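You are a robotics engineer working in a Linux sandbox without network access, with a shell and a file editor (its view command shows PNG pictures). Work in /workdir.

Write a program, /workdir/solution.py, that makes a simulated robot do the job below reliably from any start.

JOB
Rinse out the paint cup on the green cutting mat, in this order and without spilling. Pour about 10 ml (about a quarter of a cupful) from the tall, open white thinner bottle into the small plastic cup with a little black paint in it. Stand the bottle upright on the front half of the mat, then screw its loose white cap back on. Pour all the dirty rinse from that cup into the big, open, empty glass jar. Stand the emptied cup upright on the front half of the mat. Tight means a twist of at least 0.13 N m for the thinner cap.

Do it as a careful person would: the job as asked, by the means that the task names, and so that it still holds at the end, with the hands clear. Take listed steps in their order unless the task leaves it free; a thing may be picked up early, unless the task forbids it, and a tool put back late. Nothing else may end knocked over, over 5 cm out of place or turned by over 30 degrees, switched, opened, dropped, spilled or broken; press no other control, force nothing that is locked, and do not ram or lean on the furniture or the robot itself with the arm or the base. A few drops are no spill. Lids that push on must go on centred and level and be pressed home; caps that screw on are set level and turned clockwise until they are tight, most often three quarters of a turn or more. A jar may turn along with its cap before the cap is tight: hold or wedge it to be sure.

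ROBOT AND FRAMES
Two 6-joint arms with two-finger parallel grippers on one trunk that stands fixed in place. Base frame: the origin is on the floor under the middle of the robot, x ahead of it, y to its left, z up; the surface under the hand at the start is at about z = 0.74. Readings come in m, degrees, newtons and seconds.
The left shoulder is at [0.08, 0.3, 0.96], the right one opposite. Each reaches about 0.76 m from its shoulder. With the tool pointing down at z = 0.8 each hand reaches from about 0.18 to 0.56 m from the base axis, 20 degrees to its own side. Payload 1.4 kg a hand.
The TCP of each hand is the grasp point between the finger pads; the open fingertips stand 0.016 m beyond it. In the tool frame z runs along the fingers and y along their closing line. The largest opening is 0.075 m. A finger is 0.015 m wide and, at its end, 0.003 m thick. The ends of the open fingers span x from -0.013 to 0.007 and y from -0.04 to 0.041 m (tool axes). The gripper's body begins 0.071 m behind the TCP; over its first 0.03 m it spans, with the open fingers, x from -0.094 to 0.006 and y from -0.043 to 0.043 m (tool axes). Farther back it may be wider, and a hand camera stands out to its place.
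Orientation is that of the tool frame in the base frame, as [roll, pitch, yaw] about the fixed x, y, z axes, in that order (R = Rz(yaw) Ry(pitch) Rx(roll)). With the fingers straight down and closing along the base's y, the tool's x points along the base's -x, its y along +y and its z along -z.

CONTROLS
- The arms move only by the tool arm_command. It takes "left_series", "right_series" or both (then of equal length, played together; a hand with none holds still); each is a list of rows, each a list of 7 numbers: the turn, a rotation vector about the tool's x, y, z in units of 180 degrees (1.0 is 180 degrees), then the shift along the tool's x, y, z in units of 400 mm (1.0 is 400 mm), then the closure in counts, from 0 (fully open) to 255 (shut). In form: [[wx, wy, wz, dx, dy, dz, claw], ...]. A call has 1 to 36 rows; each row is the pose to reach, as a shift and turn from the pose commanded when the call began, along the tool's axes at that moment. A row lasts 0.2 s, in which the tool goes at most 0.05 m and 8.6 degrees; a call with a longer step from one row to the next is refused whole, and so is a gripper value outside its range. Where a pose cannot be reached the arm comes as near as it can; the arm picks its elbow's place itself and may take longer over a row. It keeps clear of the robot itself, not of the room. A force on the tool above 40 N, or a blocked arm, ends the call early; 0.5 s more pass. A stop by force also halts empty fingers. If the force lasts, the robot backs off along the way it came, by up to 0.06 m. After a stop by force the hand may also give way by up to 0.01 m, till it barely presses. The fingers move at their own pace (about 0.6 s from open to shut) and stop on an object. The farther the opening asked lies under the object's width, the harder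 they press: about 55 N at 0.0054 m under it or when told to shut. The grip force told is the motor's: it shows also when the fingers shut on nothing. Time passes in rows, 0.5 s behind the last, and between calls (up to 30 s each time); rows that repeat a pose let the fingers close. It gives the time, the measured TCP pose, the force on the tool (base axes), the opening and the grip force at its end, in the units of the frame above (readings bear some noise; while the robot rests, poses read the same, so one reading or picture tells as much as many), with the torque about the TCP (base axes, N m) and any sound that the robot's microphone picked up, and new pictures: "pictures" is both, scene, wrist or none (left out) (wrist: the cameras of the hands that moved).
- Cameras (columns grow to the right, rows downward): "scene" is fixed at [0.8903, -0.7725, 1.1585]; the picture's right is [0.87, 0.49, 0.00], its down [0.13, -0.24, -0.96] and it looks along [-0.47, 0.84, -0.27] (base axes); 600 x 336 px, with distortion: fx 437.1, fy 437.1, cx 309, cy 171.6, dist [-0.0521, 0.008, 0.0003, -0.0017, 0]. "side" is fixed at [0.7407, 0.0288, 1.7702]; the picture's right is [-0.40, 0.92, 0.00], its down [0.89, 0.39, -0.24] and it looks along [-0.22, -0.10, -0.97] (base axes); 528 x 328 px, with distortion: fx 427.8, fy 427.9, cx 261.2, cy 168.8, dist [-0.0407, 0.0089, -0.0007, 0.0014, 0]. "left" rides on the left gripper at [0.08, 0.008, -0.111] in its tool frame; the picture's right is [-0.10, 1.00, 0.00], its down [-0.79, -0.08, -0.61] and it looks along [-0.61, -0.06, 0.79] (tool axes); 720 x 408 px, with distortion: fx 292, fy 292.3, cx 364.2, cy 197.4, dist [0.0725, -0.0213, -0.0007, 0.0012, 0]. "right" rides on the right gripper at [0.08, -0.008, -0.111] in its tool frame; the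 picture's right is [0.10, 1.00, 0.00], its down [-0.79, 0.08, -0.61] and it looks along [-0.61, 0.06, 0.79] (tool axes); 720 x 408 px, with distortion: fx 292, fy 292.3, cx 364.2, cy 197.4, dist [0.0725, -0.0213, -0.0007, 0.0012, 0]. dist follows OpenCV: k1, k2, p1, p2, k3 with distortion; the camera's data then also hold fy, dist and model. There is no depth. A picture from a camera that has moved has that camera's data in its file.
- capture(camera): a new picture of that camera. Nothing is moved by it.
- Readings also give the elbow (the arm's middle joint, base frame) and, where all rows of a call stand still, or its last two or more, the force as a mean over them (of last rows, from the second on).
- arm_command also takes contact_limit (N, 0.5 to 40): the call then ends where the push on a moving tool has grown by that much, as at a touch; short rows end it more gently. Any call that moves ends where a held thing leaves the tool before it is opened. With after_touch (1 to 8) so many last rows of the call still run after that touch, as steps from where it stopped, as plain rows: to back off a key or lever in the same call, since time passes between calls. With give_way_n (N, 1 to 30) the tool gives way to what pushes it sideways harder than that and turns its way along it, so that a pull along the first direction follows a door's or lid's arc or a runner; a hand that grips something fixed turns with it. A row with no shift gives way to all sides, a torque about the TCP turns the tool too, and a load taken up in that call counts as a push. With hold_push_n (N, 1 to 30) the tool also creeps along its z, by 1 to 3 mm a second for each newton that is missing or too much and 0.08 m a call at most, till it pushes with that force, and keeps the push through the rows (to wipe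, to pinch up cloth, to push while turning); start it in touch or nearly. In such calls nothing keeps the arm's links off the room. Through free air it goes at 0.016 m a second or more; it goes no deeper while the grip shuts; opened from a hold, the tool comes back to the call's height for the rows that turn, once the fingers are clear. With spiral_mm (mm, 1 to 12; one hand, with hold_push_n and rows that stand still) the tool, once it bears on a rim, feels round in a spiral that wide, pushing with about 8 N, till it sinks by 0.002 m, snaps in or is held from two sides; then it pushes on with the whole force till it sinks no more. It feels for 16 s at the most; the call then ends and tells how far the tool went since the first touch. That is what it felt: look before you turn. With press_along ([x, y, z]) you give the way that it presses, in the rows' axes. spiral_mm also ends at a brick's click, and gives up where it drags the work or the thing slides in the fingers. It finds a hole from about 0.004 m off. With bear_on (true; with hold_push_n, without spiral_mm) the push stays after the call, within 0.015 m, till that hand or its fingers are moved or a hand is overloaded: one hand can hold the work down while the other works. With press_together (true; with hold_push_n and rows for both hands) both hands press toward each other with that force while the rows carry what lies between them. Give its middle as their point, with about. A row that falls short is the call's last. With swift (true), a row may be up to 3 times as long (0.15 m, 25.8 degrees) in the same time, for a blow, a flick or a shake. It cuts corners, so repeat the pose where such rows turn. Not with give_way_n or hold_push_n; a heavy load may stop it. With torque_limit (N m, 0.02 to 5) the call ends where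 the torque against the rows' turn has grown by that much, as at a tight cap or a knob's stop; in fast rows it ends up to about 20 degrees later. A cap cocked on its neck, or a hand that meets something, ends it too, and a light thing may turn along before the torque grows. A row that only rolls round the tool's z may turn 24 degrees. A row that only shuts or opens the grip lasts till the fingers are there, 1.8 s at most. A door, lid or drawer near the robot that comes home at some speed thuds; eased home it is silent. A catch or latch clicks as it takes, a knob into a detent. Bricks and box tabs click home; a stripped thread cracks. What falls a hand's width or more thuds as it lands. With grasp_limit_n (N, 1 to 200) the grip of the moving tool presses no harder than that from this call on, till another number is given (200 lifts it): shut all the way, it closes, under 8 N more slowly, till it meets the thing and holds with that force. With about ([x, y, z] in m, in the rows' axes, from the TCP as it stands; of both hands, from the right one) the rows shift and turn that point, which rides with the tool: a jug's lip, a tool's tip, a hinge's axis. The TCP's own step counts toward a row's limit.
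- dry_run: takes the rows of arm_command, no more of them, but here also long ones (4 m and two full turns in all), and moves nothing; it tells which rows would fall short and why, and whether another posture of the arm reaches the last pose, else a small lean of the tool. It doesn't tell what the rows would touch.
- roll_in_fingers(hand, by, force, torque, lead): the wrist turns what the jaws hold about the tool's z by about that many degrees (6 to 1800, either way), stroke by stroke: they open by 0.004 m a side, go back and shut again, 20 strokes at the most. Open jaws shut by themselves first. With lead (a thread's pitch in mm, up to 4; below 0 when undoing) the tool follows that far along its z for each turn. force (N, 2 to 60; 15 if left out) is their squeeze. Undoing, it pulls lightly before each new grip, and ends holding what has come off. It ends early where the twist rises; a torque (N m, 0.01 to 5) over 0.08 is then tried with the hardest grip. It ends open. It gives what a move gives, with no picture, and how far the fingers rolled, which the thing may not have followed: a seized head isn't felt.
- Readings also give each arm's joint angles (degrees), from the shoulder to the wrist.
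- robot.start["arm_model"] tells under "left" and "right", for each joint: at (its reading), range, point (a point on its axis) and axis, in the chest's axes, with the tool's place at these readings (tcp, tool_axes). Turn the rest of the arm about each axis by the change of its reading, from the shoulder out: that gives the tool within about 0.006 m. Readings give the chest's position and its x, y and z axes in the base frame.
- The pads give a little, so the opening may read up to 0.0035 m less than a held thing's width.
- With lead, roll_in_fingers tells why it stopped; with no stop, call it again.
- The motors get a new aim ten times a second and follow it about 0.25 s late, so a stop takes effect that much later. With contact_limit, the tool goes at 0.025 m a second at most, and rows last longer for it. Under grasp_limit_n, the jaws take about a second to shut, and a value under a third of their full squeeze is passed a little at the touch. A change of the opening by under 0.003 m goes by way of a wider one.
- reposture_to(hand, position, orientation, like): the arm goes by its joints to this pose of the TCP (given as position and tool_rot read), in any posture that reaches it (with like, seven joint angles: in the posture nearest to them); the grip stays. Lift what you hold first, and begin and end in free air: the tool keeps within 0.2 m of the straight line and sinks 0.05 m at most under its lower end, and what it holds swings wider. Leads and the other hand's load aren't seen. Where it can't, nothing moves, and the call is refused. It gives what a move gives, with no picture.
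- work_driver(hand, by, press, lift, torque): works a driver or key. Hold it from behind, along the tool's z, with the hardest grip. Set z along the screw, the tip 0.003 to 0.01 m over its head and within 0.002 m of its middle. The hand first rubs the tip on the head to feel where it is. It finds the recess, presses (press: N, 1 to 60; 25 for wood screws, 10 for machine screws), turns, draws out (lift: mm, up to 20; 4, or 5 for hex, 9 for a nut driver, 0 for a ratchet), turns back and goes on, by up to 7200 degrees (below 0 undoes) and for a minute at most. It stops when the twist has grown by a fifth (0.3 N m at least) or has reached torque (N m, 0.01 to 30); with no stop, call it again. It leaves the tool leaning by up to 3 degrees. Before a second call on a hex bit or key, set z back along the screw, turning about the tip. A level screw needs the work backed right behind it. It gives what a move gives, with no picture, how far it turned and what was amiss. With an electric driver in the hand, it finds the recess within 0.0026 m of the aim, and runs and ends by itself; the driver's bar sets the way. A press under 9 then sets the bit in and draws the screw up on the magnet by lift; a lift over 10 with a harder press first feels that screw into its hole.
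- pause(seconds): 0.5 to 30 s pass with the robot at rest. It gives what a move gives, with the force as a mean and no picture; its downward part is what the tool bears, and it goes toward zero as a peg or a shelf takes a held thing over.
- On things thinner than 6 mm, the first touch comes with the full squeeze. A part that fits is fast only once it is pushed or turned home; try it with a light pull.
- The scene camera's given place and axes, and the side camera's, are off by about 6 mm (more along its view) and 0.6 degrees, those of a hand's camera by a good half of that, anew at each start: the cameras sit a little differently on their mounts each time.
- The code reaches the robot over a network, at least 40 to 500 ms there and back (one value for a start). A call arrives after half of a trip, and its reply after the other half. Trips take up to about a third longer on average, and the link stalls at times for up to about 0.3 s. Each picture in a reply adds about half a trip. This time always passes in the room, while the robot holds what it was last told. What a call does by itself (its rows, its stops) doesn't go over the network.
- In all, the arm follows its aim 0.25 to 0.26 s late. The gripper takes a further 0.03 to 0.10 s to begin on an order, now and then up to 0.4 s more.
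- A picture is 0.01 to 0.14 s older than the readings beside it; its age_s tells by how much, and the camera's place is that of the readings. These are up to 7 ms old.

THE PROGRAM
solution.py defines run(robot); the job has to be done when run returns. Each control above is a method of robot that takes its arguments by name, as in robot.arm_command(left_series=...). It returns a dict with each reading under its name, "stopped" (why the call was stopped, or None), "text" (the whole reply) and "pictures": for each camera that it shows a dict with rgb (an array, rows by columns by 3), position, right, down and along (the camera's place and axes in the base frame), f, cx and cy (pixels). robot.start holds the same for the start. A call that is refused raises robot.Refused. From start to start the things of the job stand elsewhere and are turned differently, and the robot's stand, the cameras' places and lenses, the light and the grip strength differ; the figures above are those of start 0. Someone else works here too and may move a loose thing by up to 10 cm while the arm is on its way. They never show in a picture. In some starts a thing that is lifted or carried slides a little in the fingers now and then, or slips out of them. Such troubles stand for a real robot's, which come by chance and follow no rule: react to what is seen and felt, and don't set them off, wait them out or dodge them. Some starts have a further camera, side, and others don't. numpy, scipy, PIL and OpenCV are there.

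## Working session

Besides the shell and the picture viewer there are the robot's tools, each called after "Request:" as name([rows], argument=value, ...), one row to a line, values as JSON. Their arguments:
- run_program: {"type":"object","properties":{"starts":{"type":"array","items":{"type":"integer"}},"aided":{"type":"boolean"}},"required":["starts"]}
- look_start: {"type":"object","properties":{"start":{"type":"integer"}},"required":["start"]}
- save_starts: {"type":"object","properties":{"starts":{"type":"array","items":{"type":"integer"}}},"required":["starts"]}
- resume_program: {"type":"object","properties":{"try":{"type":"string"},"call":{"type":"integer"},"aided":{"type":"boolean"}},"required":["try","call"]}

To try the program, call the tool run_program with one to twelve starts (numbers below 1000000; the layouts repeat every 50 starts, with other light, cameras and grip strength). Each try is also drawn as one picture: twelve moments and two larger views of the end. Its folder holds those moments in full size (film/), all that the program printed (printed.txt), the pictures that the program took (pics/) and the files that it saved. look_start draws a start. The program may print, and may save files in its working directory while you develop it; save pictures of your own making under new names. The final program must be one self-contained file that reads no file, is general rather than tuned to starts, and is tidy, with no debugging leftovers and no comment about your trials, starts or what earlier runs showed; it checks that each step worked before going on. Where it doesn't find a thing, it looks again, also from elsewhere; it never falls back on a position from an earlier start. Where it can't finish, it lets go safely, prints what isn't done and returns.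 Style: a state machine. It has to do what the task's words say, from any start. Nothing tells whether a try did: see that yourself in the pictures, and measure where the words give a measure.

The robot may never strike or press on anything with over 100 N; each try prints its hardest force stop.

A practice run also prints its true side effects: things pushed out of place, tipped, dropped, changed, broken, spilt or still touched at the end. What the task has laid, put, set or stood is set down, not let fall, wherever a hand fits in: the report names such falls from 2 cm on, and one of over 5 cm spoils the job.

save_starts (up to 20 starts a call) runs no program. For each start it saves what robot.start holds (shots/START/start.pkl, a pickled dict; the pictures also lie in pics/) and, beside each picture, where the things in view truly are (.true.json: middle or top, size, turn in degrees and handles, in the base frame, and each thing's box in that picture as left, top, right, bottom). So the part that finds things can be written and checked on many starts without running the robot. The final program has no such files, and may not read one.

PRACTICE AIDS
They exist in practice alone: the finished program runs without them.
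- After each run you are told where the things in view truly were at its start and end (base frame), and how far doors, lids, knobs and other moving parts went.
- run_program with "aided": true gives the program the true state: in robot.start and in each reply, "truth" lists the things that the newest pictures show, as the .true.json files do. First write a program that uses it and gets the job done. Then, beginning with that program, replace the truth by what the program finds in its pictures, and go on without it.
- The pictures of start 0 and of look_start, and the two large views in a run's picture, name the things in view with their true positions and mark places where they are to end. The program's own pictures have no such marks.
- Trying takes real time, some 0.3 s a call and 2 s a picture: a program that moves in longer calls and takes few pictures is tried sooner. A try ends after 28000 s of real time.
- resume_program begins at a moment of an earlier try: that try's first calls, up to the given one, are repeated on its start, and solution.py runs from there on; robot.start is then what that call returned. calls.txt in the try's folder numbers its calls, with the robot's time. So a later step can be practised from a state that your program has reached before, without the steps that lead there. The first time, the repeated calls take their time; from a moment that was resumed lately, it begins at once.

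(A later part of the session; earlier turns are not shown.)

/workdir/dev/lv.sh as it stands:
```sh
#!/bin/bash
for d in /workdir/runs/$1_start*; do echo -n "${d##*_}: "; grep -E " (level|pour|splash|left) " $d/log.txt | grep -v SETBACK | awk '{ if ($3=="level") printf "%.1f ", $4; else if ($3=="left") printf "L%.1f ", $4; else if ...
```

Request:
run_program(starts=[549,421,622,625,628,632,634,635,639,642,646,647])

```text
start 549: the program ran to its end; ended at 488 s after 276 calls; force stops 0; side effects: none; picture: runs/045_start549/film.png
truly, at the start (base frame, m): thinner bottle middle [0.605, -0.033, 0.831], turned 166.0 degrees; paint cup middle [0.475, 0.095, 0.761], turned -179.0 degrees; green cutting mat top [0.49, -0.1, 0.742], turned -90.0 degrees; waste jar middle [0.424, -0.169, 0.788], turned -101.0 degrees; spare airbrush middle [0.498, -0.418, 0.82], turned 162.0 degrees; spare airbrush middle [0.466, 0.452, 0.829], turned -68.0 degrees; spare airbrush holder middle [0.467, 0.438, 0.793], turned -90.0 degrees; spare airbrush middle [0.545, -0.418, 0.82], turned 162.0 degrees; bottle cap middle [0.572, 0.414, 0.868], turned -90.0 degrees; pipette middle [0.485, -0.143, 0.746], turned 88.0 degrees; water bottle middle [0.572, 0.414, 0.807], turned -90.0 degrees; cotton wad middle [0.575, -0.256, 0.75]; spare airbrush middle [0.596, -0.418, 0.82], turned 162.0 degrees; airbrush cup lid middle [0.414, 0.098, 0.745], turned -90.0 degrees; paint cap middle [0.627, -0.361, 0.788], turned -142.0 degrees; bottle cap middle [0.6, 0.465, 0.908], turned -82.0 degrees
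truly, at the end (base frame, m): thinner bottle middle [0.417, -0.299, 0.831], turned -180.0 degrees; paint cup middle [0.398, -0.069, 0.761], turned 111.0 degrees; green cutting mat top [0.49, -0.1, 0.742], turned -90.0 degrees; waste jar middle [0.424, -0.169, 0.788], turned -101.0 degrees; thinner cap middle [0.417, -0.299, 0.915], turned -2.0 degrees; spare airbrush middle [0.466, 0.452, 0.829], turned -68.0 degrees; spare airbrush middle [0.498, -0.418, 0.82], turned 162.0 degrees; bottle cap middle [0.572, 0.414, 0.868], turned -90.0 degrees; spare airbrush holder middle [0.467, 0.438, 0.793], turned -90.0 degrees; spare airbrush middle [0.545, -0.418, 0.82], turned 162.0 degrees; bottle cap middle [0.6, 0.465, 0.908], turned -82.0 degrees; water bottle middle [0.572, 0.414, 0.807], turned -90.0 degrees; pipette middle [0.485, -0.143, 0.746], turned 88.0 degrees; spare airbrush middle [0.596, -0.418, 0.82], turned 162.0 degrees; airbrush cup lid middle [0.414, 0.098, 0.745], turned -90.0 degrees; airbrush middle [0.445, -0.608, 0.827], turned -76.0 degrees
truly, parts that move: beige stick's clip lever turns from 0 (shut) to 20 (open) degrees: -0 at the start, -0 to -0 on the way, -0 at the end; pipette bulb slides from 0 (shut) to 5 (open) mm: -0 at the start, -0 to -0 on the way, -0 at the end; red clamp lever turns from 0 (shut) to 40 (open) degrees: -0 at the start, -0 to -0 on the way, -0 at the end; grey clamp lever turns from 0 (shut) to 40 (open) degrees: -0 at the start, -0 to -0 on the way, -0 at the end; silver stick's clip lever turns from 0 (shut) to 20 (open) degrees: -0 at the start, -0 to -0 on the way, -0 at the end; grey clamp lever turns from 0 (shut) to 40 (open) degrees: -0 at the start, -0 to -0 on the way, -0 at the end; grey clamp lever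 turns from 0 (shut) to 40 (open) degrees: -0 at the start, -0 to -0 on the way, -0 at the end; airbrush trigger slides from 0 (shut) to 4 (open) mm: -0 at the start, -0 to -0 on the way, -0 at the end
All steps are done.

start 421: the program ran to its end; ended at 504 s after 285 calls; force stops 0; side effects: none; picture: runs/045_start421/film.png
truly, at the start (base frame, m): thinner bottle middle [0.593, -0.017, 0.831], turned -134.0 degrees; paint cup middle [0.472, 0.148, 0.761], turned 79.0 degrees; green cutting mat top [0.49, -0.1, 0.742], turned -90.0 degrees; waste jar middle [0.395, -0.145, 0.788], turned 109.0 degrees; spare airbrush middle [0.498, -0.418, 0.82], turned 162.0 degrees; spare airbrush middle [0.466, 0.452, 0.829], turned -68.0 degrees; spare airbrush holder middle [0.467, 0.438, 0.793], turned -90.0 degrees; spare airbrush middle [0.545, -0.418, 0.82], turned 162.0 degrees; bottle cap middle [0.572, 0.414, 0.868], turned -90.0 degrees; pipette middle [0.485, -0.143, 0.746], turned 88.0 degrees; water bottle middle [0.572, 0.414, 0.807], turned -90.0 degrees; cotton wad middle [0.575, -0.256, 0.75]; spare airbrush middle [0.596, -0.418, 0.82], turned 162.0 degrees; airbrush cup lid middle [0.414, 0.098, 0.745], turned -90.0 degrees; paint cap middle [0.627, -0.361, 0.788], turned -142.0 degrees; bottle cap middle [0.6, 0.465, 0.908], turned -82.0 degrees
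truly, at the end (base frame, m): thinner bottle middle [0.407, -0.297, 0.831], turned 112.0 degrees; paint cup middle [0.401, -0.024, 0.761], turned 34.0 degrees; green cutting mat top [0.49, -0.1, 0.742], turned -90.0 degrees; waste jar middle [0.395, -0.145, 0.788], turned 109.0 degrees; thinner cap middle [0.407, -0.297, 0.915], turned -10.0 degrees; spare airbrush middle [0.466, 0.452, 0.829], turned -68.0 degrees; spare airbrush middle [0.498, -0.418, 0.82], turned 162.0 degrees; bottle cap middle [0.572, 0.414, 0.868], turned -90.0 degrees; spare airbrush middle [0.545, -0.418, 0.82], turned 162.0 degrees; spare airbrush holder middle [0.467, 0.438, 0.793], turned -90.0 degrees; bottle cap middle [0.6, 0.465, 0.908], turned -82.0 degrees; pipette middle [0.485, -0.143, 0.746], turned 88.0 degrees; water bottle middle [0.572, 0.414, 0.807], turned -90.0 degrees; spare airbrush middle [0.596, -0.418, 0.82], turned 162.0 degrees; airbrush cup lid middle [0.414, 0.098, 0.745], turned -90.0 degrees; airbrush middle [0.445, -0.608, 0.827], turned -76.0 degrees
truly, parts that move: pipette bulb slides from 0 (shut) to 5 (open) mm: -0 at the start, -0 to -0 on the way, -0 at the end; beige stick's clip lever turns from 0 (shut) to 20 (open) degrees: -0 at the start, -0 to -0 on the way, -0 at the end; red clamp lever turns from 0 (shut) to 40 (open) degrees: -0 at the start, -0 to -0 on the way, -0 at the end; grey clamp lever turns from 0 (shut) to 40 (open) degrees: -0 at the start, -0 to -0 on the way, -0 at the end; grey clamp lever turns from 0 (shut) to 40 (open) degrees: -0 at the start, -0 to -0 on the way, -0 at the end; silver stick's clip lever turns from 0 (shut) to 20 (open) degrees: -0 at the start, -0 to -0 on the way, -0 at the end; grey clamp lever turns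 from 0 (shut) to 40 (open) degrees: -0 at the start, -0 to -0 on the way, -0 at the end; grey clamp lever turns from 0 (shut) to 40 (open) degrees: -0 at the start, -0 to -0 on the way, -0 at the end
All steps are done.

start 622: the program ran to its end; ended at 528 s after 316 calls; force stops 0; side effects: none; picture: runs/045_start622/film.png
truly, at the start (base frame, m): thinner bottle middle [0.643, -0.017, 0.831], turned -134.0 degrees; paint cup middle [0.516, 0.135, 0.761], turned -85.0 degrees; green cutting mat top [0.54, -0.1, 0.742], turned -90.0 degrees; waste jar middle [0.442, -0.193, 0.788], turned -163.0 degrees; spare airbrush middle [0.516, 0.452, 0.829], turned -68.0 degrees; spare airbrush middle [0.548, -0.418, 0.82], turned 162.0 degrees; spare airbrush holder middle [0.517, 0.438, 0.793], turned -90.0 degrees; pipette middle [0.535, -0.143, 0.746], turned 88.0 degrees; spare airbrush middle [0.595, -0.418, 0.82], turned 162.0 degrees; bottle cap middle [0.622, 0.414, 0.868], turned -90.0 degrees; airbrush cup lid middle [0.464, 0.098, 0.745], turned -90.0 degrees; water bottle middle [0.622, 0.414, 0.807], turned -90.0 degrees; cotton wad middle [0.625, -0.256, 0.75]; spare airbrush middle [0.646, -0.418, 0.82], turned 162.0 degrees; paint cap middle [0.677, -0.361, 0.788], turned -142.0 degrees; bottle cap middle [0.65, 0.465, 0.908], turned -82.0 degrees
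truly, at the end (base frame, m): thinner bottle middle [0.457, 0.003, 0.831], turned -122.0 degrees; paint cup middle [0.525, -0.296, 0.761], turned -98.0 degrees; green cutting mat top [0.54, -0.1, 0.742], turned -90.0 degrees; waste jar middle [0.442, -0.193, 0.788], turned -163.0 degrees; spare airbrush middle [0.516, 0.452, 0.829], turned -68.0 degrees; spare airbrush middle [0.548, -0.418, 0.82], turned 162.0 degrees; thinner cap middle [0.457, 0.003, 0.915], turned 0.0 degrees; spare airbrush holder middle [0.517, 0.438, 0.793], turned -90.0 degrees; bottle cap middle [0.622, 0.414, 0.868], turned -90.0 degrees; spare airbrush middle [0.595, -0.418, 0.82], turned 162.0 degrees; pipette middle [0.535, -0.143, 0.746], turned 88.0 degrees; bottle cap middle [0.65, 0.465, 0.908], turned -82.0 degrees; airbrush cup lid middle [0.464, 0.098, 0.745], turned -90.0 degrees; airbrush middle [0.495, -0.608, 0.827], turned -76.0 degrees; water bottle middle [0.622, 0.414, 0.807], turned -90.0 degrees; spare airbrush middle [0.646, -0.418, 0.82], turned 162.0 degrees
truly, parts that move: red clamp lever turns from 0 (shut) to 40 (open) degrees: -0 at the start, -0 to -0 on the way, -0 at the end; grey clamp lever turns from 0 (shut) to 40 (open) degrees: -0 at the start, -0 to -0 on the way, -0 at the end; grey clamp lever turns from 0 (shut) to 40 (open) degrees: -0 at the start, -0 to -0 on the way, -0 at the end; pipette bulb slides from 0 (shut) to 5 (open) mm: -0 at the start, -0 to -0 on the way, -0 at the end; beige stick's clip lever turns from 0 (shut) to 20 (open) degrees: -0 at the start, -0 to -0 on the way, -0 at the end; grey clamp lever turns from 0 (shut) to 40 (open) degrees: -0 at the start, -0 to -0 on the way, -0 at the end; silver stick's clip lever turns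 from 0 (shut) to 20 (open) degrees: -0 at the start, -0 to -0 on the way, -0 at the end; grey clamp lever turns from 0 (shut) to 40 (open) degrees: -0 at the start, -0 to -0 on the way, -0 at the end
take_bottle: stopped in row 10 (right hand): the held thing left the tool; the commanded pose is now the measured one
All steps are done.

start 625: the program ran to its end; ended at 299 s after 165 calls; force stops 0; side effects: thinner is still touched; picture: runs/045_start625/film.png
truly, at the start (base frame, m): thinner bottle middle [0.651, -0.006, 0.831], turned 115.0 degrees; paint cup middle [0.516, 0.158, 0.761], turned 0.0 degrees; green cutting mat top [0.54, -0.1, 0.742], turned -90.0 degrees; waste jar middle [0.462, -0.192, 0.788], turned -178.0 degrees; spare airbrush middle [0.548, -0.418, 0.82], turned 162.0 degrees; spare airbrush middle [0.516, 0.452, 0.829], turned -68.0 degrees; spare airbrush holder middle [0.517, 0.438, 0.793], turned -90.0 degrees; pipette middle [0.535, -0.143, 0.746], turned 88.0 degrees; spare airbrush middle [0.595, -0.418, 0.82], turned 162.0 degrees; airbrush cup lid middle [0.464, 0.098, 0.745], turned -90.0 degrees; bottle cap middle [0.622, 0.414, 0.868], turned -90.0 degrees; water bottle middle [0.622, 0.414, 0.807], turned -90.0 degrees; cotton wad middle [0.625, -0.256, 0.75]; spare airbrush middle [0.646, -0.418, 0.82], turned 162.0 degrees; paint cap middle [0.677, -0.361, 0.788], turned -142.0 degrees; bottle cap middle [0.65, 0.465, 0.908], turned -82.0 degrees
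truly, at the end (base frame, m): thinner bottle middle [0.573, 0.106, 0.847], turned 120.0 degrees; paint cup middle [0.516, 0.158, 0.761], turned 0.0 degrees; green cutting mat top [0.54, -0.1, 0.742], turned -90.0 degrees; waste jar middle [0.462, -0.192, 0.788], turned -178.0 degrees; thinner cup middle [0.526, -0.005, 0.761], turned -130.0 degrees; airbrush cup lid middle [0.464, 0.098, 0.745], turned -90.0 degrees; clip stick middle [0.754, 0.059, 0.852], turned -90.0 degrees; red clamp lever middle [0.74, 0.13, 0.783], turned to -0.0 degrees (shut 0.0, open 40.0); spring clamp middle [0.754, 0.121, 0.783], turned 152.0 degrees; beige stick's clip lever middle [0.754, 0.052, 0.936], turned to -0.0 degrees (shut 0.0, open 20.0); grey clamp lever middle [0.781, 0.1, 0.8], turned to -0.0 degrees (shut 0.0, open 40.0); spring clamp middle [0.781, 0.115, 0.793], turned -90.0 degrees; cardboard block middle [0.766, 0.074, 0.76], turned -90.0 degrees; bamboo skewer middle [0.774, 0.0, 0.871], turned -90.0 degrees; grey clamp lever middle [0.791, 0.155, 0.8], turned to -0.0 degrees (shut 0.0, open 40.0); spring clamp middle [0.792, 0.085, 0.793], turned -90.0 degrees
truly, parts that move: pipette bulb slides from 0 (shut) to 5 (open) mm: -0 at the start, -0 to -0 on the way, -0 at the end; red clamp lever turns from 0 (shut) to 40 (open) degrees: -0 at the start, -0 to -0 on the way, -0 at the end; grey clamp lever turns from 0 (shut) to 40 (open) degrees: -0 at the start, -0 to -0 on the way, -0 at the end; silver stick's clip lever turns from 0 (shut) to 20 (open) degrees: -0 at the start, -0 to -0 on the way, -0 at the end; beige stick's clip lever turns from 0 (shut) to 20 (open) degrees: -0 at the start, -0 to -0 on the way, -0 at the end; grey clamp lever turns from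 0 (shut) to 40 (open) degrees: -0 at the start, -0 to -0 on the way, -0 at the end; grey clamp lever turns from 0 (shut) to 40 (open) degrees: -0 at the start, -0 to -0 on the way, -0 at the end; grey clamp lever turns from 0 (shut) to 40 (open) degrees: -0 at the start, -0 to -0 on the way, -0 at the end
take_bottle: stopped in row 12 (right hand): the arm was blocked; the commanded pose is now the measured one
aim_bottle: stopped in row 22 (right hand): the arm was blocked; the commanded pose is now the measured one
survey: the robot would meet itself
survey: the robot would meet itself
survey: the robot would meet itself
survey: the robot would meet itself
aim_bottle: stopped in row 11 (right hand): the arm was blocked; the commanded pose is now the measured one
aim_bottle: stopped in row 11 (right hand): the arm was blocked; the commanded pose is now the measured one
aim_bottle: stopped in row 11 (right hand): the arm was blocked; the commanded pose is now the measured one
pour_thinner: stopped in row 23 (right hand): the arm was blocked; the commanded pose is now the measured one
survey: the robot would meet itself
aim_bottle: stopped in row 15 (right hand): the arm was blocked; the commanded pose is now the measured one
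The right hand stays where it is: stopped in row 26 (right hand): the arm was blocked; the commanded pose is now the measured one
Not done: pouring the thinner, standing the bottle, screwing the cap on, emptying the cup, standing the cup

start 628: the program ran to its end; ended at 478 s after 303 calls; force stops 0; side effects: none; picture: runs/045_start628/film.png
truly, at the start (base frame, m): thinner bottle middle [0.607, -0.002, 0.831], turned 16.0 degrees; paint cup middle [0.479, 0.093, 0.761], turned 92.0 degrees; green cutting mat top [0.49, -0.1, 0.742], turned -90.0 degrees; waste jar middle [0.405, -0.212, 0.788], turned -165.0 degrees; spare airbrush middle [0.498, -0.418, 0.82], turned 162.0 degrees; spare airbrush middle [0.466, 0.452, 0.829], turned -68.0 degrees; spare airbrush holder middle [0.467, 0.438, 0.793], turned -90.0 degrees; spare airbrush middle [0.545, -0.418, 0.82], turned 162.0 degrees; bottle cap middle [0.572, 0.414, 0.868], turned -90.0 degrees; pipette middle [0.485, -0.143, 0.746], turned 88.0 degrees; water bottle middle [0.572, 0.414, 0.807], turned -90.0 degrees; cotton wad middle [0.575, -0.256, 0.75]; spare airbrush middle [0.596, -0.418, 0.82], turned 162.0 degrees; airbrush cup lid middle [0.414, 0.098, 0.745], turned -90.0 degrees; paint cap middle [0.627, -0.361, 0.788], turned -142.0 degrees; bottle cap middle [0.6, 0.465, 0.908], turned -82.0 degrees
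truly, at the end (base frame, m): thinner bottle middle [0.406, -0.06, 0.831], turned 49.0 degrees; paint cup middle [0.553, -0.147, 0.761], turned 146.0 degrees; green cutting mat top [0.49, -0.1, 0.742], turned -90.0 degrees; waste jar middle [0.405, -0.212, 0.788], turned -165.0 degrees; thinner cap middle [0.406, -0.06, 0.915], turned -42.0 degrees; spare airbrush middle [0.466, 0.452, 0.829], turned -68.0 degrees; spare airbrush middle [0.498, -0.418, 0.82], turned 162.0 degrees; bottle cap middle [0.572, 0.414, 0.868], turned -90.0 degrees; spare airbrush holder middle [0.467, 0.438, 0.793], turned -90.0 degrees; spare airbrush middle [0.545, -0.418, 0.82], turned 162.0 degrees; bottle cap middle [0.6, 0.465, 0.908], turned -82.0 degrees; pipette bulb middle [0.483, -0.202, 0.754], slid to -0.0 (shut 0.0, open 0.005); pipette middle [0.485, -0.143, 0.746], turned 88.0 degrees; water bottle middle [0.572, 0.414, 0.807], turned -90.0 degrees; airbrush cup lid middle [0.414, 0.098, 0.745], turned -90.0 degrees; spare airbrush middle [0.596, -0.418, 0.82], turned 162.0 degrees
truly, parts that move: pipette bulb slides from 0 (shut) to 5 (open) mm: -0 at the start, -0 to -0 on the way, -0 at the end; red clamp lever turns from 0 (shut) to 40 (open) degrees: -0 at the start, -0 to -0 on the way, -0 at the end; grey clamp lever turns from 0 (shut) to 40 (open) degrees: -0 at the start, -0 to -0 on the way, -0 at the end; grey clamp lever turns from 0 (shut) to 40 (open) degrees: -0 at the start, -0 to -0 on the way, -0 at the end; grey clamp lever turns from 0 (shut) to 40 (open) degrees: -0 at the start, -0 to -0 on the way, -0 at the end; silver stick's clip lever turns from 0 (shut) to 20 (open) degrees: -0 at the start, -0 to -0 on the way, -0 at the end; beige stick's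 clip lever turns from 0 (shut) to 20 (open) degrees: -0 at the start, -0 to -0 on the way, -0 at the end; grey clamp lever turns from 0 (shut) to 40 (open) degrees: -0 at the start, -0 to -0 on the way, -0 at the end
All steps are done.

start 632: the program ran to its end; ended at 595 s after 306 calls; force stops 0; side effects: none; picture: runs/045_start632/film.png
truly, at the start (base frame, m): thinner bottle middle [0.643, -0.017, 0.831], turned -134.0 degrees; paint cup middle [0.521, 0.072, 0.761], turned -110.0 degrees; green cutting mat top [0.54, -0.1, 0.742], turned -90.0 degrees; waste jar middle [0.459, -0.134, 0.788], turned -159.0 degrees; spare airbrush middle [0.548, -0.418, 0.82], turned 162.0 degrees; spare airbrush middle [0.516, 0.452, 0.829], turned -68.0 degrees; spare airbrush holder middle [0.517, 0.438, 0.793], turned -90.0 degrees; pipette middle [0.535, -0.143, 0.746], turned 88.0 degrees; spare airbrush middle [0.595, -0.418, 0.82], turned 162.0 degrees; bottle cap middle [0.622, 0.414, 0.868], turned -90.0 degrees; airbrush cup lid middle [0.464, 0.098, 0.745], turned -90.0 degrees; water bottle middle [0.622, 0.414, 0.807], turned -90.0 degrees; cotton wad middle [0.625, -0.256, 0.75]; spare airbrush middle [0.646, -0.418, 0.82], turned 162.0 degrees; paint cap middle [0.677, -0.361, 0.788], turned -142.0 degrees; bottle cap middle [0.65, 0.465, 0.908], turned -82.0 degrees
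truly, at the end (base frame, m): thinner bottle middle [0.455, -0.272, 0.831], turned -109.0 degrees; paint cup middle [0.452, -0.053, 0.761], turned -114.0 degrees; green cutting mat top [0.54, -0.1, 0.742], turned -90.0 degrees; waste jar middle [0.459, -0.134, 0.788], turned -159.0 degrees; thinner cap middle [0.455, -0.272, 0.915], turned -6.0 degrees; spare airbrush middle [0.516, 0.452, 0.829], turned -68.0 degrees; spare airbrush middle [0.548, -0.418, 0.82], turned 162.0 degrees; spare airbrush holder middle [0.517, 0.438, 0.793], turned -90.0 degrees; bottle cap middle [0.622, 0.414, 0.868], turned -90.0 degrees; spare airbrush middle [0.595, -0.418, 0.82], turned 162.0 degrees; bottle cap middle [0.65, 0.465, 0.908], turned -82.0 degrees; pipette middle [0.535, -0.143, 0.746], turned 88.0 degrees; airbrush cup lid middle [0.464, 0.098, 0.745], turned -90.0 degrees; airbrush middle [0.495, -0.608, 0.827], turned -76.0 degrees; water bottle middle [0.622, 0.414, 0.807], turned -90.0 degrees; spare airbrush middle [0.646, -0.418, 0.82], turned 162.0 degrees
truly, parts that move: pipette bulb slides from 0 (shut) to 5 (open) mm: -0 at the start, -0 to -0 on the way, -0 at the end; beige stick's clip lever turns from 0 (shut) to 20 (open) degrees: -0 at the start, -0 to -0 on the way, -0 at the end; red clamp lever turns from 0 (shut) to 40 (open) degrees: -0 at the start, -0 to -0 on the way, -0 at the end; grey clamp lever turns from 0 (shut) to 40 (open) degrees: -0 at the start, -0 to -0 on the way, -0 at the end; grey clamp lever turns from 0 (shut) to 40 (open) degrees: -0 at the start, -0 to -0 on the way, -0 at the end; grey clamp lever turns from 0 (shut) to 40 (open) degrees: -0 at the start, -0 to -0 on the way, -0 at the end; silver stick's clip lever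 turns from 0 (shut) to 20 (open) degrees: -0 at the start, -0 to -0 on the way, -0 at the end; grey clamp lever turns from 0 (shut) to 40 (open) degrees: -0 at the start, -0 to -0 on the way, -0 at the end
All steps are done.

start 634: the program ran to its end; ended at 505 s after 289 calls; force stops 0; side effects: none; picture: runs/045_start634/film.png
truly, at the start (base frame, m): thinner bottle middle [0.651, 0.001, 0.831], turned 101.0 degrees; paint cup middle [0.519, 0.144, 0.761], turned 20.0 degrees; green cutting mat top [0.54, -0.1, 0.742], turned -90.0 degrees; waste jar middle [0.437, -0.133, 0.788], turned 2.0 degrees; spare airbrush middle [0.516, 0.452, 0.829], turned -68.0 degrees; spare airbrush middle [0.548, -0.418, 0.82], turned 162.0 degrees; spare airbrush holder middle [0.517, 0.438, 0.793], turned -90.0 degrees; pipette middle [0.535, -0.143, 0.746], turned 88.0 degrees; spare airbrush middle [0.595, -0.418, 0.82], turned 162.0 degrees; bottle cap middle [0.622, 0.414, 0.868], turned -90.0 degrees; airbrush cup lid middle [0.464, 0.098, 0.745], turned -90.0 degrees; water bottle middle [0.622, 0.414, 0.807], turned -90.0 degrees; cotton wad middle [0.625, -0.256, 0.75]; spare airbrush middle [0.646, -0.418, 0.82], turned 162.0 degrees; paint cap middle [0.677, -0.361, 0.788], turned -142.0 degrees; bottle cap middle [0.65, 0.465, 0.908], turned -82.0 degrees
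truly, at the end (base frame, m): thinner bottle middle [0.458, -0.27, 0.831], turned 7.0 degrees; paint cup middle [0.45, -0.024, 0.761], turned -49.0 degrees; green cutting mat top [0.54, -0.1, 0.742], turned -90.0 degrees; waste jar middle [0.437, -0.133, 0.788], turned 2.0 degrees; thinner cap middle [0.458, -0.27, 0.915], turned 16.0 degrees; spare airbrush middle [0.516, 0.452, 0.829], turned -68.0 degrees; spare airbrush middle [0.548, -0.418, 0.82], turned 162.0 degrees; spare airbrush holder middle [0.517, 0.438, 0.793], turned -90.0 degrees; bottle cap middle [0.622, 0.414, 0.868], turned -90.0 degrees; spare airbrush middle [0.595, -0.418, 0.82], turned 162.0 degrees; bottle cap middle [0.65, 0.465, 0.908], turned -82.0 degrees; pipette middle [0.535, -0.143, 0.746], turned 88.0 degrees; airbrush cup lid middle [0.464, 0.098, 0.745], turned -90.0 degrees; water bottle middle [0.622, 0.414, 0.807], turned -90.0 degrees; airbrush middle [0.495, -0.608, 0.827], turned -76.0 degrees; spare airbrush middle [0.646, -0.418, 0.82], turned 162.0 degrees
truly, parts that move: pipette bulb slides from 0 (shut) to 5 (open) mm: -0 at the start, -0 to -0 on the way, -0 at the end; beige stick's clip lever turns from 0 (shut) to 20 (open) degrees: -0 at the start, -0 to -0 on the way, -0 at the end; red clamp lever turns from 0 (shut) to 40 (open) degrees: -0 at the start, -0 to -0 on the way, -0 at the end; grey clamp lever turns from 0 (shut) to 40 (open) degrees: -0 at the start, -0 to -0 on the way, -0 at the end; grey clamp lever turns from 0 (shut) to 40 (open) degrees: -0 at the start, -0 to -0 on the way, -0 at the end; silver stick's clip lever turns from 0 (shut) to 20 (open) degrees: -0 at the start, -0 to -0 on the way, -0 at the end; grey clamp lever turns from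 0 (shut) to 40 (open) degrees: -0 at the start, -0 to -0 on the way, -0 at the end; grey clamp lever turns from 0 (shut) to 40 (open) degrees: -0 at the start, -0 to -0 on the way, -0 at the end
All steps are done.

start 635: the program ran to its end; ended at 493 s after 295 calls; force stops 0; side effects: none; picture: runs/045_start635/film.png
truly, at the start (base frame, m): thinner bottle middle [0.693, -0.006, 0.831], turned -60.0 degrees; paint cup middle [0.571, 0.072, 0.761], turned -110.0 degrees; green cutting mat top [0.59, -0.1, 0.742], turned -90.0 degrees; waste jar middle [0.509, -0.103, 0.788], turned -57.0 degrees; spare airbrush middle [0.566, 0.452, 0.829], turned -68.0 degrees; spare airbrush holder middle [0.567, 0.438, 0.793], turned -90.0 degrees; spare airbrush middle [0.598, -0.418, 0.82], turned 162.0 degrees; pipette bulb middle [0.583, -0.202, 0.754], slid to -0.0 (shut 0.0, open 0.005); pipette middle [0.585, -0.143, 0.746], turned 88.0 degrees; airbrush cup lid middle [0.514, 0.098, 0.745], turned -90.0 degrees; spare airbrush middle [0.645, -0.418, 0.82], turned 162.0 degrees; bottle cap middle [0.672, 0.414, 0.868], turned -90.0 degrees; water bottle middle [0.672, 0.414, 0.807], turned -90.0 degrees; cotton wad middle [0.675, -0.256, 0.75]; spare airbrush middle [0.696, -0.418, 0.82], turned 162.0 degrees; airbrush holder middle [0.523, -0.596, 0.791], turned -90.0 degrees
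truly, at the end (base frame, m): thinner bottle middle [0.504, 0.015, 0.831], turned -36.0 degrees; paint cup middle [0.588, 0.095, 0.761], turned -48.0 degrees; green cutting mat top [0.59, -0.1, 0.742], turned -90.0 degrees; waste jar middle [0.509, -0.103, 0.788], turned -57.0 degrees; spare airbrush middle [0.566, 0.452, 0.829], turned -68.0 degrees; thinner cap middle [0.504, 0.015, 0.915], turned -69.0 degrees; spare airbrush middle [0.598, -0.418, 0.82], turned 162.0 degrees; spare airbrush holder middle [0.567, 0.438, 0.793], turned -90.0 degrees; bottle cap middle [0.672, 0.414, 0.868], turned -90.0 degrees; spare airbrush middle [0.645, -0.418, 0.82], turned 162.0 degrees; airbrush cup lid middle [0.514, 0.098, 0.745], turned -90.0 degrees; airbrush middle [0.545, -0.608, 0.827], turned -76.0 degrees; pipette middle [0.585, -0.143, 0.746], turned 88.0 degrees; bottle cap middle [0.7, 0.465, 0.908], turned -82.0 degrees
truly, parts that move: pipette bulb slides from 0 (shut) to 5 (open) mm: -0 at the start, -0 to -0 on the way, -0 at the end; beige stick's clip lever turns from 0 (shut) to 20 (open) degrees: -0 at the start, -0 to -0 on the way, -0 at the end; red clamp lever turns from 0 (shut) to 40 (open) degrees: -0 at the start, -0 to -0 on the way, -0 at the end; grey clamp lever turns from 0 (shut) to 40 (open) degrees: -0 at the start, -0 to -0 on the way, -0 at the end; silver stick's clip lever turns from 0 (shut) to 20 (open) degrees: -0 at the start, -0 to -0 on the way, -0 at the end; grey clamp lever turns from 0 (shut) to 40 (open) degrees: -0 at the start, -0 to -0 on the way, -0 at the end; grey clamp lever turns from 0 (shut) to 40 (open) degrees: -0 at the start, -0 to -0 on the way, -0 at the end; grey clamp lever turns from 0 (shut) to 40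 (open) degrees: -0 at the start, -0 to -0 on the way, -0 at the end
All steps are done.

start 639: the program ran to its end; ended at 454 s after 291 calls; force stops 0; side effects: none; picture: runs/045_start639/film.png
truly, at the start (base frame, m): thinner bottle middle [0.644, -0.052, 0.831], turned 19.0 degrees; paint cup middle [0.52, 0.084, 0.761], turned -86.0 degrees; green cutting mat top [0.54, -0.15, 0.742], turned -90.0 degrees; waste jar middle [0.455, -0.138, 0.788], turned 7.0 degrees; spare airbrush middle [0.516, 0.402, 0.829], turned -68.0 degrees; spare airbrush holder middle [0.517, 0.388, 0.793], turned -90.0 degrees; pipette bulb middle [0.533, -0.252, 0.754], slid to -0.0 (shut 0.0, open 0.005); pipette middle [0.535, -0.193, 0.746], turned 88.0 degrees; bottle cap middle [0.622, 0.364, 0.868], turned -90.0 degrees; spare airbrush middle [0.548, -0.468, 0.82], turned 162.0 degrees; water bottle middle [0.622, 0.364, 0.807], turned -90.0 degrees; cotton wad middle [0.625, -0.306, 0.75]; spare airbrush middle [0.595, -0.468, 0.82], turned 162.0 degrees; bottle cap middle [0.65, 0.415, 0.908], turned -82.0 degrees; thinner cap middle [0.59, -0.14, 0.75], turned -90.0 degrees; acrylic thinner bottle middle [0.65, 0.415, 0.827], turned -82.0 degrees
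truly, at the end (base frame, m): thinner bottle middle [0.459, -0.035, 0.831], turned 10.0 degrees; paint cup middle [0.452, -0.229, 0.761], turned -27.0 degrees; green cutting mat top [0.54, -0.15, 0.742], turned -90.0 degrees; waste jar middle [0.455, -0.138, 0.788], turned 7.0 degrees; spare airbrush middle [0.516, 0.402, 0.829], turned -68.0 degrees; thinner cap middle [0.459, -0.035, 0.915], turned -51.0 degrees; spare airbrush holder middle [0.517, 0.388, 0.793], turned -90.0 degrees; bottle cap middle [0.622, 0.364, 0.868], turned -90.0 degrees; spare airbrush middle [0.548, -0.468, 0.82], turned 162.0 degrees; pipette bulb middle [0.533, -0.252, 0.754], slid to -0.0 (shut 0.0, open 0.005); bottle cap middle [0.65, 0.415, 0.908], turned -82.0 degrees; pipette middle [0.535, -0.193, 0.746], turned 88.0 degrees; spare airbrush middle [0.595, -0.468, 0.82], turned 162.0 degrees; water bottle middle [0.622, 0.364, 0.807], turned -90.0 degrees; acrylic thinner bottle middle [0.65, 0.415, 0.827], turned -82.0 degrees; airbrush cup lid middle [0.464, 0.048, 0.745], turned -90.0 degrees
truly, parts that move: pipette bulb slides from 0 (shut) to 5 (open) mm: -0 at the start, -0 to -0 on the way, -0 at the end; beige stick's clip lever turns from 0 (shut) to 20 (open) degrees: -0 at the start, -0 to -0 on the way, -0 at the end; red clamp lever turns from 0 (shut) to 40 (open) degrees: -0 at the start, -0 to -0 on the way, -0 at the end; grey clamp lever turns from 0 (shut) to 40 (open) degrees: -0 at the start, -0 to -0 on the way, -0 at the end; grey clamp lever turns from 0 (shut) to 40 (open) degrees: -0 at the start, -0 to -0 on the way, -0 at the end; silver stick's clip lever turns from 0 (shut) to 20 (open) degrees: -0 at the start, -0 to -0 on the way, -0 at the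 end; grey clamp lever turns from 0 (shut) to 40 (open) degrees: -0 at the start, -0 to -0 on the way, -0 at the end; grey clamp lever turns from 0 (shut) to 40 (open) degrees: -0 at the start, -0 to -0 on the way, -0 at the end
All steps are done.

start 642: the program ran to its end; ended at 564 s after 300 calls; force stops 0; side effects: none; picture: runs/045_start642/film.png
truly, at the start (base frame, m): thinner bottle middle [0.651, -0.007, 0.831], turned -119.0 degrees; paint cup middle [0.521, 0.072, 0.761], turned -110.0 degrees; green cutting mat top [0.54, -0.1, 0.742], turned -90.0 degrees; waste jar middle [0.462, -0.147, 0.788], turned 10.0 degrees; spare airbrush middle [0.548, -0.418, 0.82], turned 162.0 degrees; spare airbrush middle [0.516, 0.452, 0.829], turned -68.0 degrees; spare airbrush holder middle [0.517, 0.438, 0.793], turned -90.0 degrees; pipette middle [0.535, -0.143, 0.746], turned 88.0 degrees; spare airbrush middle [0.595, -0.418, 0.82], turned 162.0 degrees; bottle cap middle [0.622, 0.414, 0.868], turned -90.0 degrees; airbrush cup lid middle [0.464, 0.098, 0.745], turned -90.0 degrees; water bottle middle [0.622, 0.414, 0.807], turned -90.0 degrees; cotton wad middle [0.625, -0.256, 0.75]; spare airbrush middle [0.646, -0.418, 0.82], turned 162.0 degrees; paint cap middle [0.677, -0.361, 0.788], turned -142.0 degrees; bottle cap middle [0.65, 0.465, 0.908], turned -82.0 degrees
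truly, at the end (base frame, m): thinner bottle middle [0.457, -0.271, 0.831], turned -96.0 degrees; paint cup middle [0.452, -0.064, 0.761], turned -108.0 degrees; green cutting mat top [0.54, -0.1, 0.742], turned -90.0 degrees; waste jar middle [0.462, -0.147, 0.788], turned 10.0 degrees; thinner cap middle [0.457, -0.271, 0.915], turned 7.0 degrees; spare airbrush middle [0.516, 0.452, 0.829], turned -68.0 degrees; spare airbrush middle [0.548, -0.418, 0.82], turned 162.0 degrees; spare airbrush holder middle [0.517, 0.438, 0.793], turned -90.0 degrees; bottle cap middle [0.622, 0.414, 0.868], turned -90.0 degrees; spare airbrush middle [0.595, -0.418, 0.82], turned 162.0 degrees; bottle cap middle [0.65, 0.465, 0.908], turned -82.0 degrees; pipette middle [0.535, -0.143, 0.746], turned 88.0 degrees; airbrush cup lid middle [0.464, 0.098, 0.745], turned -90.0 degrees; water bottle middle [0.622, 0.414, 0.807], turned -90.0 degrees; airbrush middle [0.495, -0.608, 0.827], turned -76.0 degrees; spare airbrush middle [0.646, -0.418, 0.82], turned 162.0 degrees
truly, parts that move: pipette bulb slides from 0 (shut) to 5 (open) mm: -0 at the start, -0 to -0 on the way, -0 at the end; beige stick's clip lever turns from 0 (shut) to 20 (open) degrees: -0 at the start, -0 to -0 on the way, -0 at the end; red clamp lever turns from 0 (shut) to 40 (open) degrees: -0 at the start, -0 to -0 on the way, -0 at the end; grey clamp lever turns from 0 (shut) to 40 (open) degrees: -0 at the start, -0 to -0 on the way, -0 at the end; grey clamp lever turns from 0 (shut) to 40 (open) degrees: -0 at the start, -0 to -0 on the way, -0 at the end; silver stick's clip lever turns from 0 (shut) to 20 (open) degrees: -0 at the start, -0 to -0 on the way, -0 at the end; grey clamp lever turns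 from 0 (shut) to 40 (open) degrees: -0 at the start, -0 to -0 on the way, -0 at the end; grey clamp lever turns from 0 (shut) to 40 (open) degrees: -0 at the start, -0 to -0 on the way, -0 at the end
All steps are done.

start 646: the program ran to its end; ended at 434 s after 273 calls; force stops 0; side effects: none; picture: runs/045_start646/film.png
truly, at the start (base frame, m): thinner bottle middle [0.602, -0.06, 0.831], turned 61.0 degrees; paint cup middle [0.47, 0.078, 0.761], turned -101.0 degrees; green cutting mat top [0.49, -0.15, 0.742], turned -90.0 degrees; waste jar middle [0.391, -0.157, 0.788], turned 106.0 degrees; spare airbrush middle [0.466, 0.402, 0.829], turned -68.0 degrees; pipette bulb middle [0.483, -0.252, 0.754], slid to -0.0 (shut 0.0, open 0.005); spare airbrush holder middle [0.467, 0.388, 0.793], turned -90.0 degrees; pipette middle [0.485, -0.193, 0.746], turned 88.0 degrees; bottle cap middle [0.572, 0.364, 0.868], turned -90.0 degrees; water bottle middle [0.572, 0.364, 0.807], turned -90.0 degrees; spare airbrush middle [0.498, -0.468, 0.82], turned 162.0 degrees; cotton wad middle [0.575, -0.306, 0.75]; bottle cap middle [0.6, 0.415, 0.908], turned -82.0 degrees; spare airbrush middle [0.545, -0.468, 0.82], turned 162.0 degrees; acrylic thinner bottle middle [0.6, 0.415, 0.827], turned -82.0 degrees; thinner cap middle [0.54, -0.14, 0.75], turned -90.0 degrees
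truly, at the end (base frame, m): thinner bottle middle [0.405, -0.351, 0.831], turned 62.0 degrees; paint cup middle [0.401, -0.045, 0.761], turned -156.0 degrees; green cutting mat top [0.49, -0.15, 0.742], turned -90.0 degrees; waste jar middle [0.391, -0.157, 0.788], turned 106.0 degrees; thinner cap middle [0.405, -0.351, 0.915], turned -68.0 degrees; spare airbrush middle [0.466, 0.402, 0.829], turned -68.0 degrees; bottle cap middle [0.572, 0.364, 0.868], turned -90.0 degrees; spare airbrush holder middle [0.467, 0.388, 0.793], turned -90.0 degrees; bottle cap middle [0.6, 0.415, 0.908], turned -82.0 degrees; spare airbrush middle [0.498, -0.468, 0.82], turned 162.0 degrees; pipette middle [0.485, -0.193, 0.746], turned 88.0 degrees; spare airbrush middle [0.545, -0.468, 0.82], turned 162.0 degrees; water bottle middle [0.572, 0.364, 0.807], turned -90.0 degrees; acrylic thinner bottle middle [0.6, 0.415, 0.827], turned -82.0 degrees; cotton wad middle [0.575, -0.307, 0.75]; spare airbrush middle [0.596, -0.468, 0.82], turned 162.0 degrees
truly, parts that move: pipette bulb slides from 0 (shut) to 5 (open) mm: -0 at the start, -0 to -0 on the way, -0 at the end; beige stick's clip lever turns from 0 (shut) to 20 (open) degrees: -0 at the start, -0 to -0 on the way, -0 at the end; red clamp lever turns from 0 (shut) to 40 (open) degrees: -0 at the start, -0 to -0 on the way, -0 at the end; grey clamp lever turns from 0 (shut) to 40 (open) degrees: -0 at the start, -0 to -0 on the way, -0 at the end; grey clamp lever turns from 0 (shut) to 40 (open) degrees: -0 at the start, -0 to -0 on the way, -0 at the end; grey clamp lever turns from 0 (shut) to 40 (open) degrees: -0 at the start, -0 to -0 on the way, -0 at the end; silver stick's clip lever turns from 0 (shut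) to 20 (open) degrees: -0 at the start, -0 to -0 on the way, -0 at the end; grey clamp lever turns from 0 (shut) to 40 (open) degrees: -0 at the start, -0 to -0 on the way, -0 at the end
All steps are done.

start 647: the program ran to its end; ended at 566 s after 296 calls; force stops 0; side effects: none; picture: runs/045_start647/film.png
truly, at the start (base frame, m): thinner bottle middle [0.638, 0.002, 0.831], turned -48.0 degrees; paint cup middle [0.521, 0.072, 0.761], turned -110.0 degrees; green cutting mat top [0.54, -0.1, 0.742], turned -90.0 degrees; waste jar middle [0.459, -0.212, 0.788], turned 14.0 degrees; spare airbrush middle [0.516, 0.452, 0.829], turned -68.0 degrees; spare airbrush middle [0.548, -0.418, 0.82], turned 162.0 degrees; spare airbrush holder middle [0.517, 0.438, 0.793], turned -90.0 degrees; pipette middle [0.535, -0.143, 0.746], turned 88.0 degrees; spare airbrush middle [0.595, -0.418, 0.82], turned 162.0 degrees; bottle cap middle [0.622, 0.414, 0.868], turned -90.0 degrees; airbrush cup lid middle [0.464, 0.098, 0.745], turned -90.0 degrees; water bottle middle [0.622, 0.414, 0.807], turned -90.0 degrees; cotton wad middle [0.625, -0.256, 0.75]; spare airbrush middle [0.646, -0.418, 0.82], turned 162.0 degrees; paint cap middle [0.677, -0.361, 0.788], turned -142.0 degrees; bottle cap middle [0.65, 0.465, 0.908], turned -82.0 degrees
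truly, at the end (base frame, m): thinner bottle middle [0.455, -0.029, 0.831], turned -21.0 degrees; paint cup middle [0.602, -0.147, 0.761], turned -37.0 degrees; green cutting mat top [0.54, -0.1, 0.742], turned -90.0 degrees; waste jar middle [0.459, -0.212, 0.788], turned 14.0 degrees; spare airbrush middle [0.516, 0.452, 0.829], turned -68.0 degrees; thinner cap middle [0.455, -0.029, 0.915], turned -24.0 degrees; spare airbrush middle [0.548, -0.418, 0.82], turned 162.0 degrees; spare airbrush holder middle [0.517, 0.438, 0.793], turned -90.0 degrees; bottle cap middle [0.622, 0.414, 0.868], turned -90.0 degrees; spare airbrush middle [0.595, -0.418, 0.82], turned 162.0 degrees; bottle cap middle [0.65, 0.465, 0.908], turned -82.0 degrees; airbrush cup lid middle [0.464, 0.098, 0.745], turned -90.0 degrees; pipette middle [0.535, -0.143, 0.746], turned 88.0 degrees; airbrush middle [0.495, -0.608, 0.827], turned -76.0 degrees; water bottle middle [0.622, 0.414, 0.807], turned -90.0 degrees; spare airbrush middle [0.646, -0.418, 0.82], turned 162.0 degrees
truly, parts that move: beige stick's clip lever turns from 0 (shut) to 20 (open) degrees: -0 at the start, -0 to -0 on the way, -0 at the end; pipette bulb slides from 0 (shut) to 5 (open) mm: -0 at the start, -0 to -0 on the way, -0 at the end; airbrush trigger slides from 0 (shut) to 4 (open) mm: -0 at the start, -0 to -0 on the way, -0 at the end; red clamp lever turns from 0 (shut) to 40 (open) degrees: -0 at the start, -0 to -0 on the way, -0 at the end; grey clamp lever turns from 0 (shut) to 40 (open) degrees: -0 at the start, -0 to -0 on the way, -0 at the end; grey clamp lever turns from 0 (shut) to 40 (open) degrees: -0 at the start, -0 to -0 on the way, -0 at the end; silver stick's clip lever turns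 from 0 (shut) to 20 (open) degrees: -0 at the start, -0 to -0 on the way, -0 at the end; grey clamp lever turns from 0 (shut) to 40 (open) degrees: -0 at the start, -0 to -0 on the way, -0 at the end
All steps are done.
```

```bash
cd /workdir; dev/lv.sh 045 | cut -c1-260; cut -c1-190 runs/045_start625/log.txt | head -90
```

```text
start421: L3.6 |h137 s-60 p19 r22| 1.9 [83.6]3.8 [84.0]4.0 [84.4]3.5 [84.8]3.2 [85.2]4.5 [85.6]5.7 [85.7]6.5 [85.8]9.0 [85.9]10.2 [86.0]11.4 [86.0]13.4 L13.6 L13.6 L0.0 
start549: L3.7 |h-136 s60 p18 r13| 3.2 [83.6]3.6 [84.0]3.6 [84.4]3.9 [84.8]4.0 [85.2]3.6 [85.5]5.4 [85.6]6.9 [85.7]8.2 [85.8]10.2 [85.9]12.0 [85.8]12.2 [85.8]15.3 L15.2 L15.2 L0.0 
start622: L4.0 |h134 s-60 p18 r16| 3.6 [83.6]3.4 [84.0]3.3 [84.4]3.3 [84.8]3.6 [85.2]4.4 [85.6]7.0 [85.6]8.0 [85.8]9.1 [85.9]11.2 [85.8]12.3 [85.8]13.6 L13.8 L13.8 L0.0 
start625: L3.7 |h155 s-45 p22 r14| 2.9 [83.6]
start628: L3.6 |h-126 s60 p18 r14| 3.6 [83.6]3.6 [84.0]3.2 [84.4]3.6 [84.8]2.8 [85.2]2.9 [85.5]4.9 [85.7]7.1 [85.7]9.3 [85.8]11.3 [85.8]12.5 [85.7]13.5 L13.1 L13.1 L0.0 
start632: L3.8 |h-116 s60 p18 r13| 3.6 [83.6]3.6 [84.0]3.7 [84.4]4.4 [84.8]4.1 [85.2]4.1 [85.5]5.8 [85.7]6.9 [85.8]9.2 [85.8]11.2 [85.8]12.4 [85.8]13.1 [85.7]13.2 [85.7]13.2 [85.7]13.9 L13.7 L13.7 L0.0 
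start634: L3.9 |h145 s-60 p18 r18| 3.8 [83.6]3.6 [84.0]3.5 [84.4]3.6 [84.8]3.7 [85.2]3.2 [85.5]5.9 [85.6]7.5 [85.7]8.0 [85.9]11.2 [85.8]12.4 [85.7]12.7 [85.7]13.9 L13.9 L13.9 L0.0 
start635: L3.8 |h-124 s60 p18 r16| 3.4 [83.6]3.0 [84.0]3.2 [84.4]3.2 [84.8]3.7 [85.2]3.9 [85.5]5.5 [85.6]8.0 [85.7]10.1 [85.8]12.7 [85.5]14.6 L14.5 L14.8 L0.0 
start639: L3.7 |h-135 s60 p18 r16| 3.6 [83.6]3.6 [84.0]3.2 [84.4]3.5 [84.8]3.6 [85.2]3.9 [85.5]4.5 [86.0]7.2 [86.0]9.7 [86.1]11.7 [86.0]14.1 L13.9 L14.0 L0.0 
start642: L3.6 |h-126 s60 p22 r22| 3.2 [83.6]3.4 [84.0]3.2 [84.4]2.9 [84.8]3.4 [85.2]4.0 [85.6]6.0 [85.7]7.6 |h-126 s60 p26 r25| |h-136 s45 p26 r15| 7.8 [85.3]8.5 [85.7]8.7 [86.1]10.9 [86.1]11.8 [86.0]13.8 L13.2 L13.5 L0.0 
start646: L4.1 |h-138 s60 p18 r16| 3.8 [83.6]3.6 [84.0]3.9 [84.4]2.7 [84.8]3.6 [85.2]4.7 [85.6]7.1 [85.6]8.0 [85.8]12.3 [85.6]13.2 [85.5]14.0 L13.8 L13.6 L0.0 
start647: L3.8 |h-116 s60 p18 r15| 3.2 [83.6]3.5 [84.0]3.2 [84.4]3.5 [84.8]3.5 [85.2]3.9 [85.5]6.3 [85.6]7.1 [85.7]9.0 [85.8]11.2 [85.8]11.7 [85.8]14.4 L14.2 L14.2 L0.0 
0 c0 STATE first_survey 0.34
1 c4 things bottle [651.8 -6.5] cap [590.5 -90.9] cup [517.0 157.9] spare cup [527.3 -4.8] jar [462.8 -192.2]
2 c8 STATE measure_paint 8.46
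3 c11 confirm cup True 0.92 [0.06 0.12 0.10]
4 c13 left 3.73
5 c13 STATE take_bottle 8.90
6 c16 confirm bottle True 0.55 [0.17 0.13 0.23]
7 c19 confirm bottle False 0.52 [-0.7 -2.9 2.7]
8 c21 settle [1.5 0.1 5.1] [0.19 -0.74 -0.16]
9 c23 settle [0.1 -0.4 1.1] [0.08 -0.34 -0.02]
10 c24 confirm bottle False 0.48 [-1.6 2.5 1.3]
11 c25 grasped bottle 59.80
12 c27 SETBACK stopped in row 12 (right hand): the arm was blocked; the commanded pose is now the measured one
13 c27 STATE recover 29.90
14 c27 STATE survey 29.90
15 c36 things cap [590.5 -90.2] cup [517.0 158.0] spare cup [527.2 -4.5] jar [462.9 -192.1]
16 c36 STATE aim_bottle 34.59
17 c38 SETBACK stopped in row 22 (right hand): the arm was blocked; the commanded pose is now the measured one
18 c38 STATE recover 35.59
19 c38 STATE survey 35.59
20 c43 SETBACK the robot would meet itself
21 c43 STATE recover 36.37
22 c45 STATE survey 36.40
23 c47 SETBACK the robot would meet itself
24 c47 STATE recover 36.78
25 c47 STATE survey 36.78
26 c49 SETBACK the robot would meet itself
27 c49 STATE recover 37.16
28 c49 STATE survey 37.16
29 c54 SETBACK the robot would meet itself
30 c54 STATE recover 37.87
31 c56 STATE survey 37.90
32 c65 things cap [590.6 -90.9] cup [517.0 158.0] spare cup [527.2 -4.4] jar [462.7 -191.7]
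33 c65 STATE aim_bottle 43.19
34 c68 tilting 35 67.48
35 c71 grip bottle 0.43 59.80 [-1.8 2.0 0.3 -0.2 -0.6 0.8] [0.43 0.43 0.42 0.28 0.29 0.26 0.24]
36 c71 tilting 64 38.91
37 c73 SETBACK stopped in row 11 (right hand): the arm was blocked; the commanded pose is now the measured one
38 c73 STATE recover 50.33
39 c73 tilting 0 31.79
40 c75 STATE survey 50.37
41 c84 things cap [590.8 -90.4] cup [516.9 158.1] spare cup [527.4 -4.5] jar [462.4 -191.2]
42 c84 STATE aim_bottle 55.47
43 c87 tilting 35 65.03
44 c90 grip bottle 0.43 59.80 [-0.44 0.31 0.06 0.05 -0.23 -0.13] [0.43 0.43 0.43 0.28 0.28 0.24 0.24]
45 c90 tilting 64 38.86
46 c92 SETBACK stopped in row 11 (right hand): the arm was blocked; the commanded pose is now the measured one
47 c92 STATE recover 62.63
48 c92 tilting 0 32.49
49 c94 STATE survey 62.65
50 c103 things cap [590.8 -90.3] cup [516.9 158.0] spare cup [527.3 -4.5] jar [462.6 -191.8]
51 c103 STATE aim_bottle 68.07
52 c106 tilting 35 63.85
53 c109 grip bottle 0.44 59.30 [-0.6 -0.0 1.9 0.0 -2.0 -0.0] [0.44 0.44 0.44 0.35 0.31 0.26 0.24]
54 c109 tilting 64 38.91
55 c111 SETBACK stopped in row 11 (right hand): the arm was blocked; the commanded pose is now the measured one
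56 c111 STATE recover 75.88
57 c111 tilting 0 33.97
58 c113 STATE survey 75.92
59 c122 things cap [590.7 -90.6] cup [516.9 158.0] spare cup [527.3 -4.5] jar [462.6 -191.7]
60 c122 STATE aim_bottle 80.61
61 c125 tilting 35 49.86
62 c128 grip bottle 0.49 58.50 [-0.1 -0.3 0.9 0.1 -1.8 -0.1] [0.49 0.49 0.49 0.32 0.33 0.28 0.29]
63 c128 tilting 64 38.89
64 c131 grip bottle 0.57 58.50 [-0.09 -0.16 -0.44 0.07 0.35 -0.17] [0.57 0.57 0.57 0.41 0.40 0.34 0.32]
65 c131 STATE watch_cup 86.73
66 c131 pour 155.07 -45.12 21.91 13.58 3.73
67 c133 STATE pour_thinner 87.22
68 c134 confirm cup True 0.91 [0.16 0.69 0.12]
69 c134 level 2.94 64.01
70 c135 grip bottle 0.58 58.50 [0.04 0.00 -0.05 0.01 0.06 -0.02] [0.58 0.57 0.57 0.40 0.40 0.34 0.33]
71 c135 splash 83.63 0
72 c135 tilting 83.63 32.64
73 c137 SETBACK stopped in row 23 (right hand): the arm was blocked; the commanded pose is now the measured one
74 c137 STATE recover 87.57
75 c139 tilting 0 38.22
76 c141 STATE survey 87.63
77 c146 SETBACK the robot would meet itself
78 c146 STATE recover 88.48
79 c148 STATE survey 89.97
80 c157 things cap [590.7 -90.6] cup [516.7 158.4] spare cup [527.0 -4.3] jar [462.6 -191.3]
81 c157 STATE aim_bottle 95.37
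82 c160 tilting 35 56.10
83 c162 SETBACK stopped in row 15 (right hand): the arm was blocked; the commanded pose is now the measured one
84 c163 site bottle [576.0 111.0]
```

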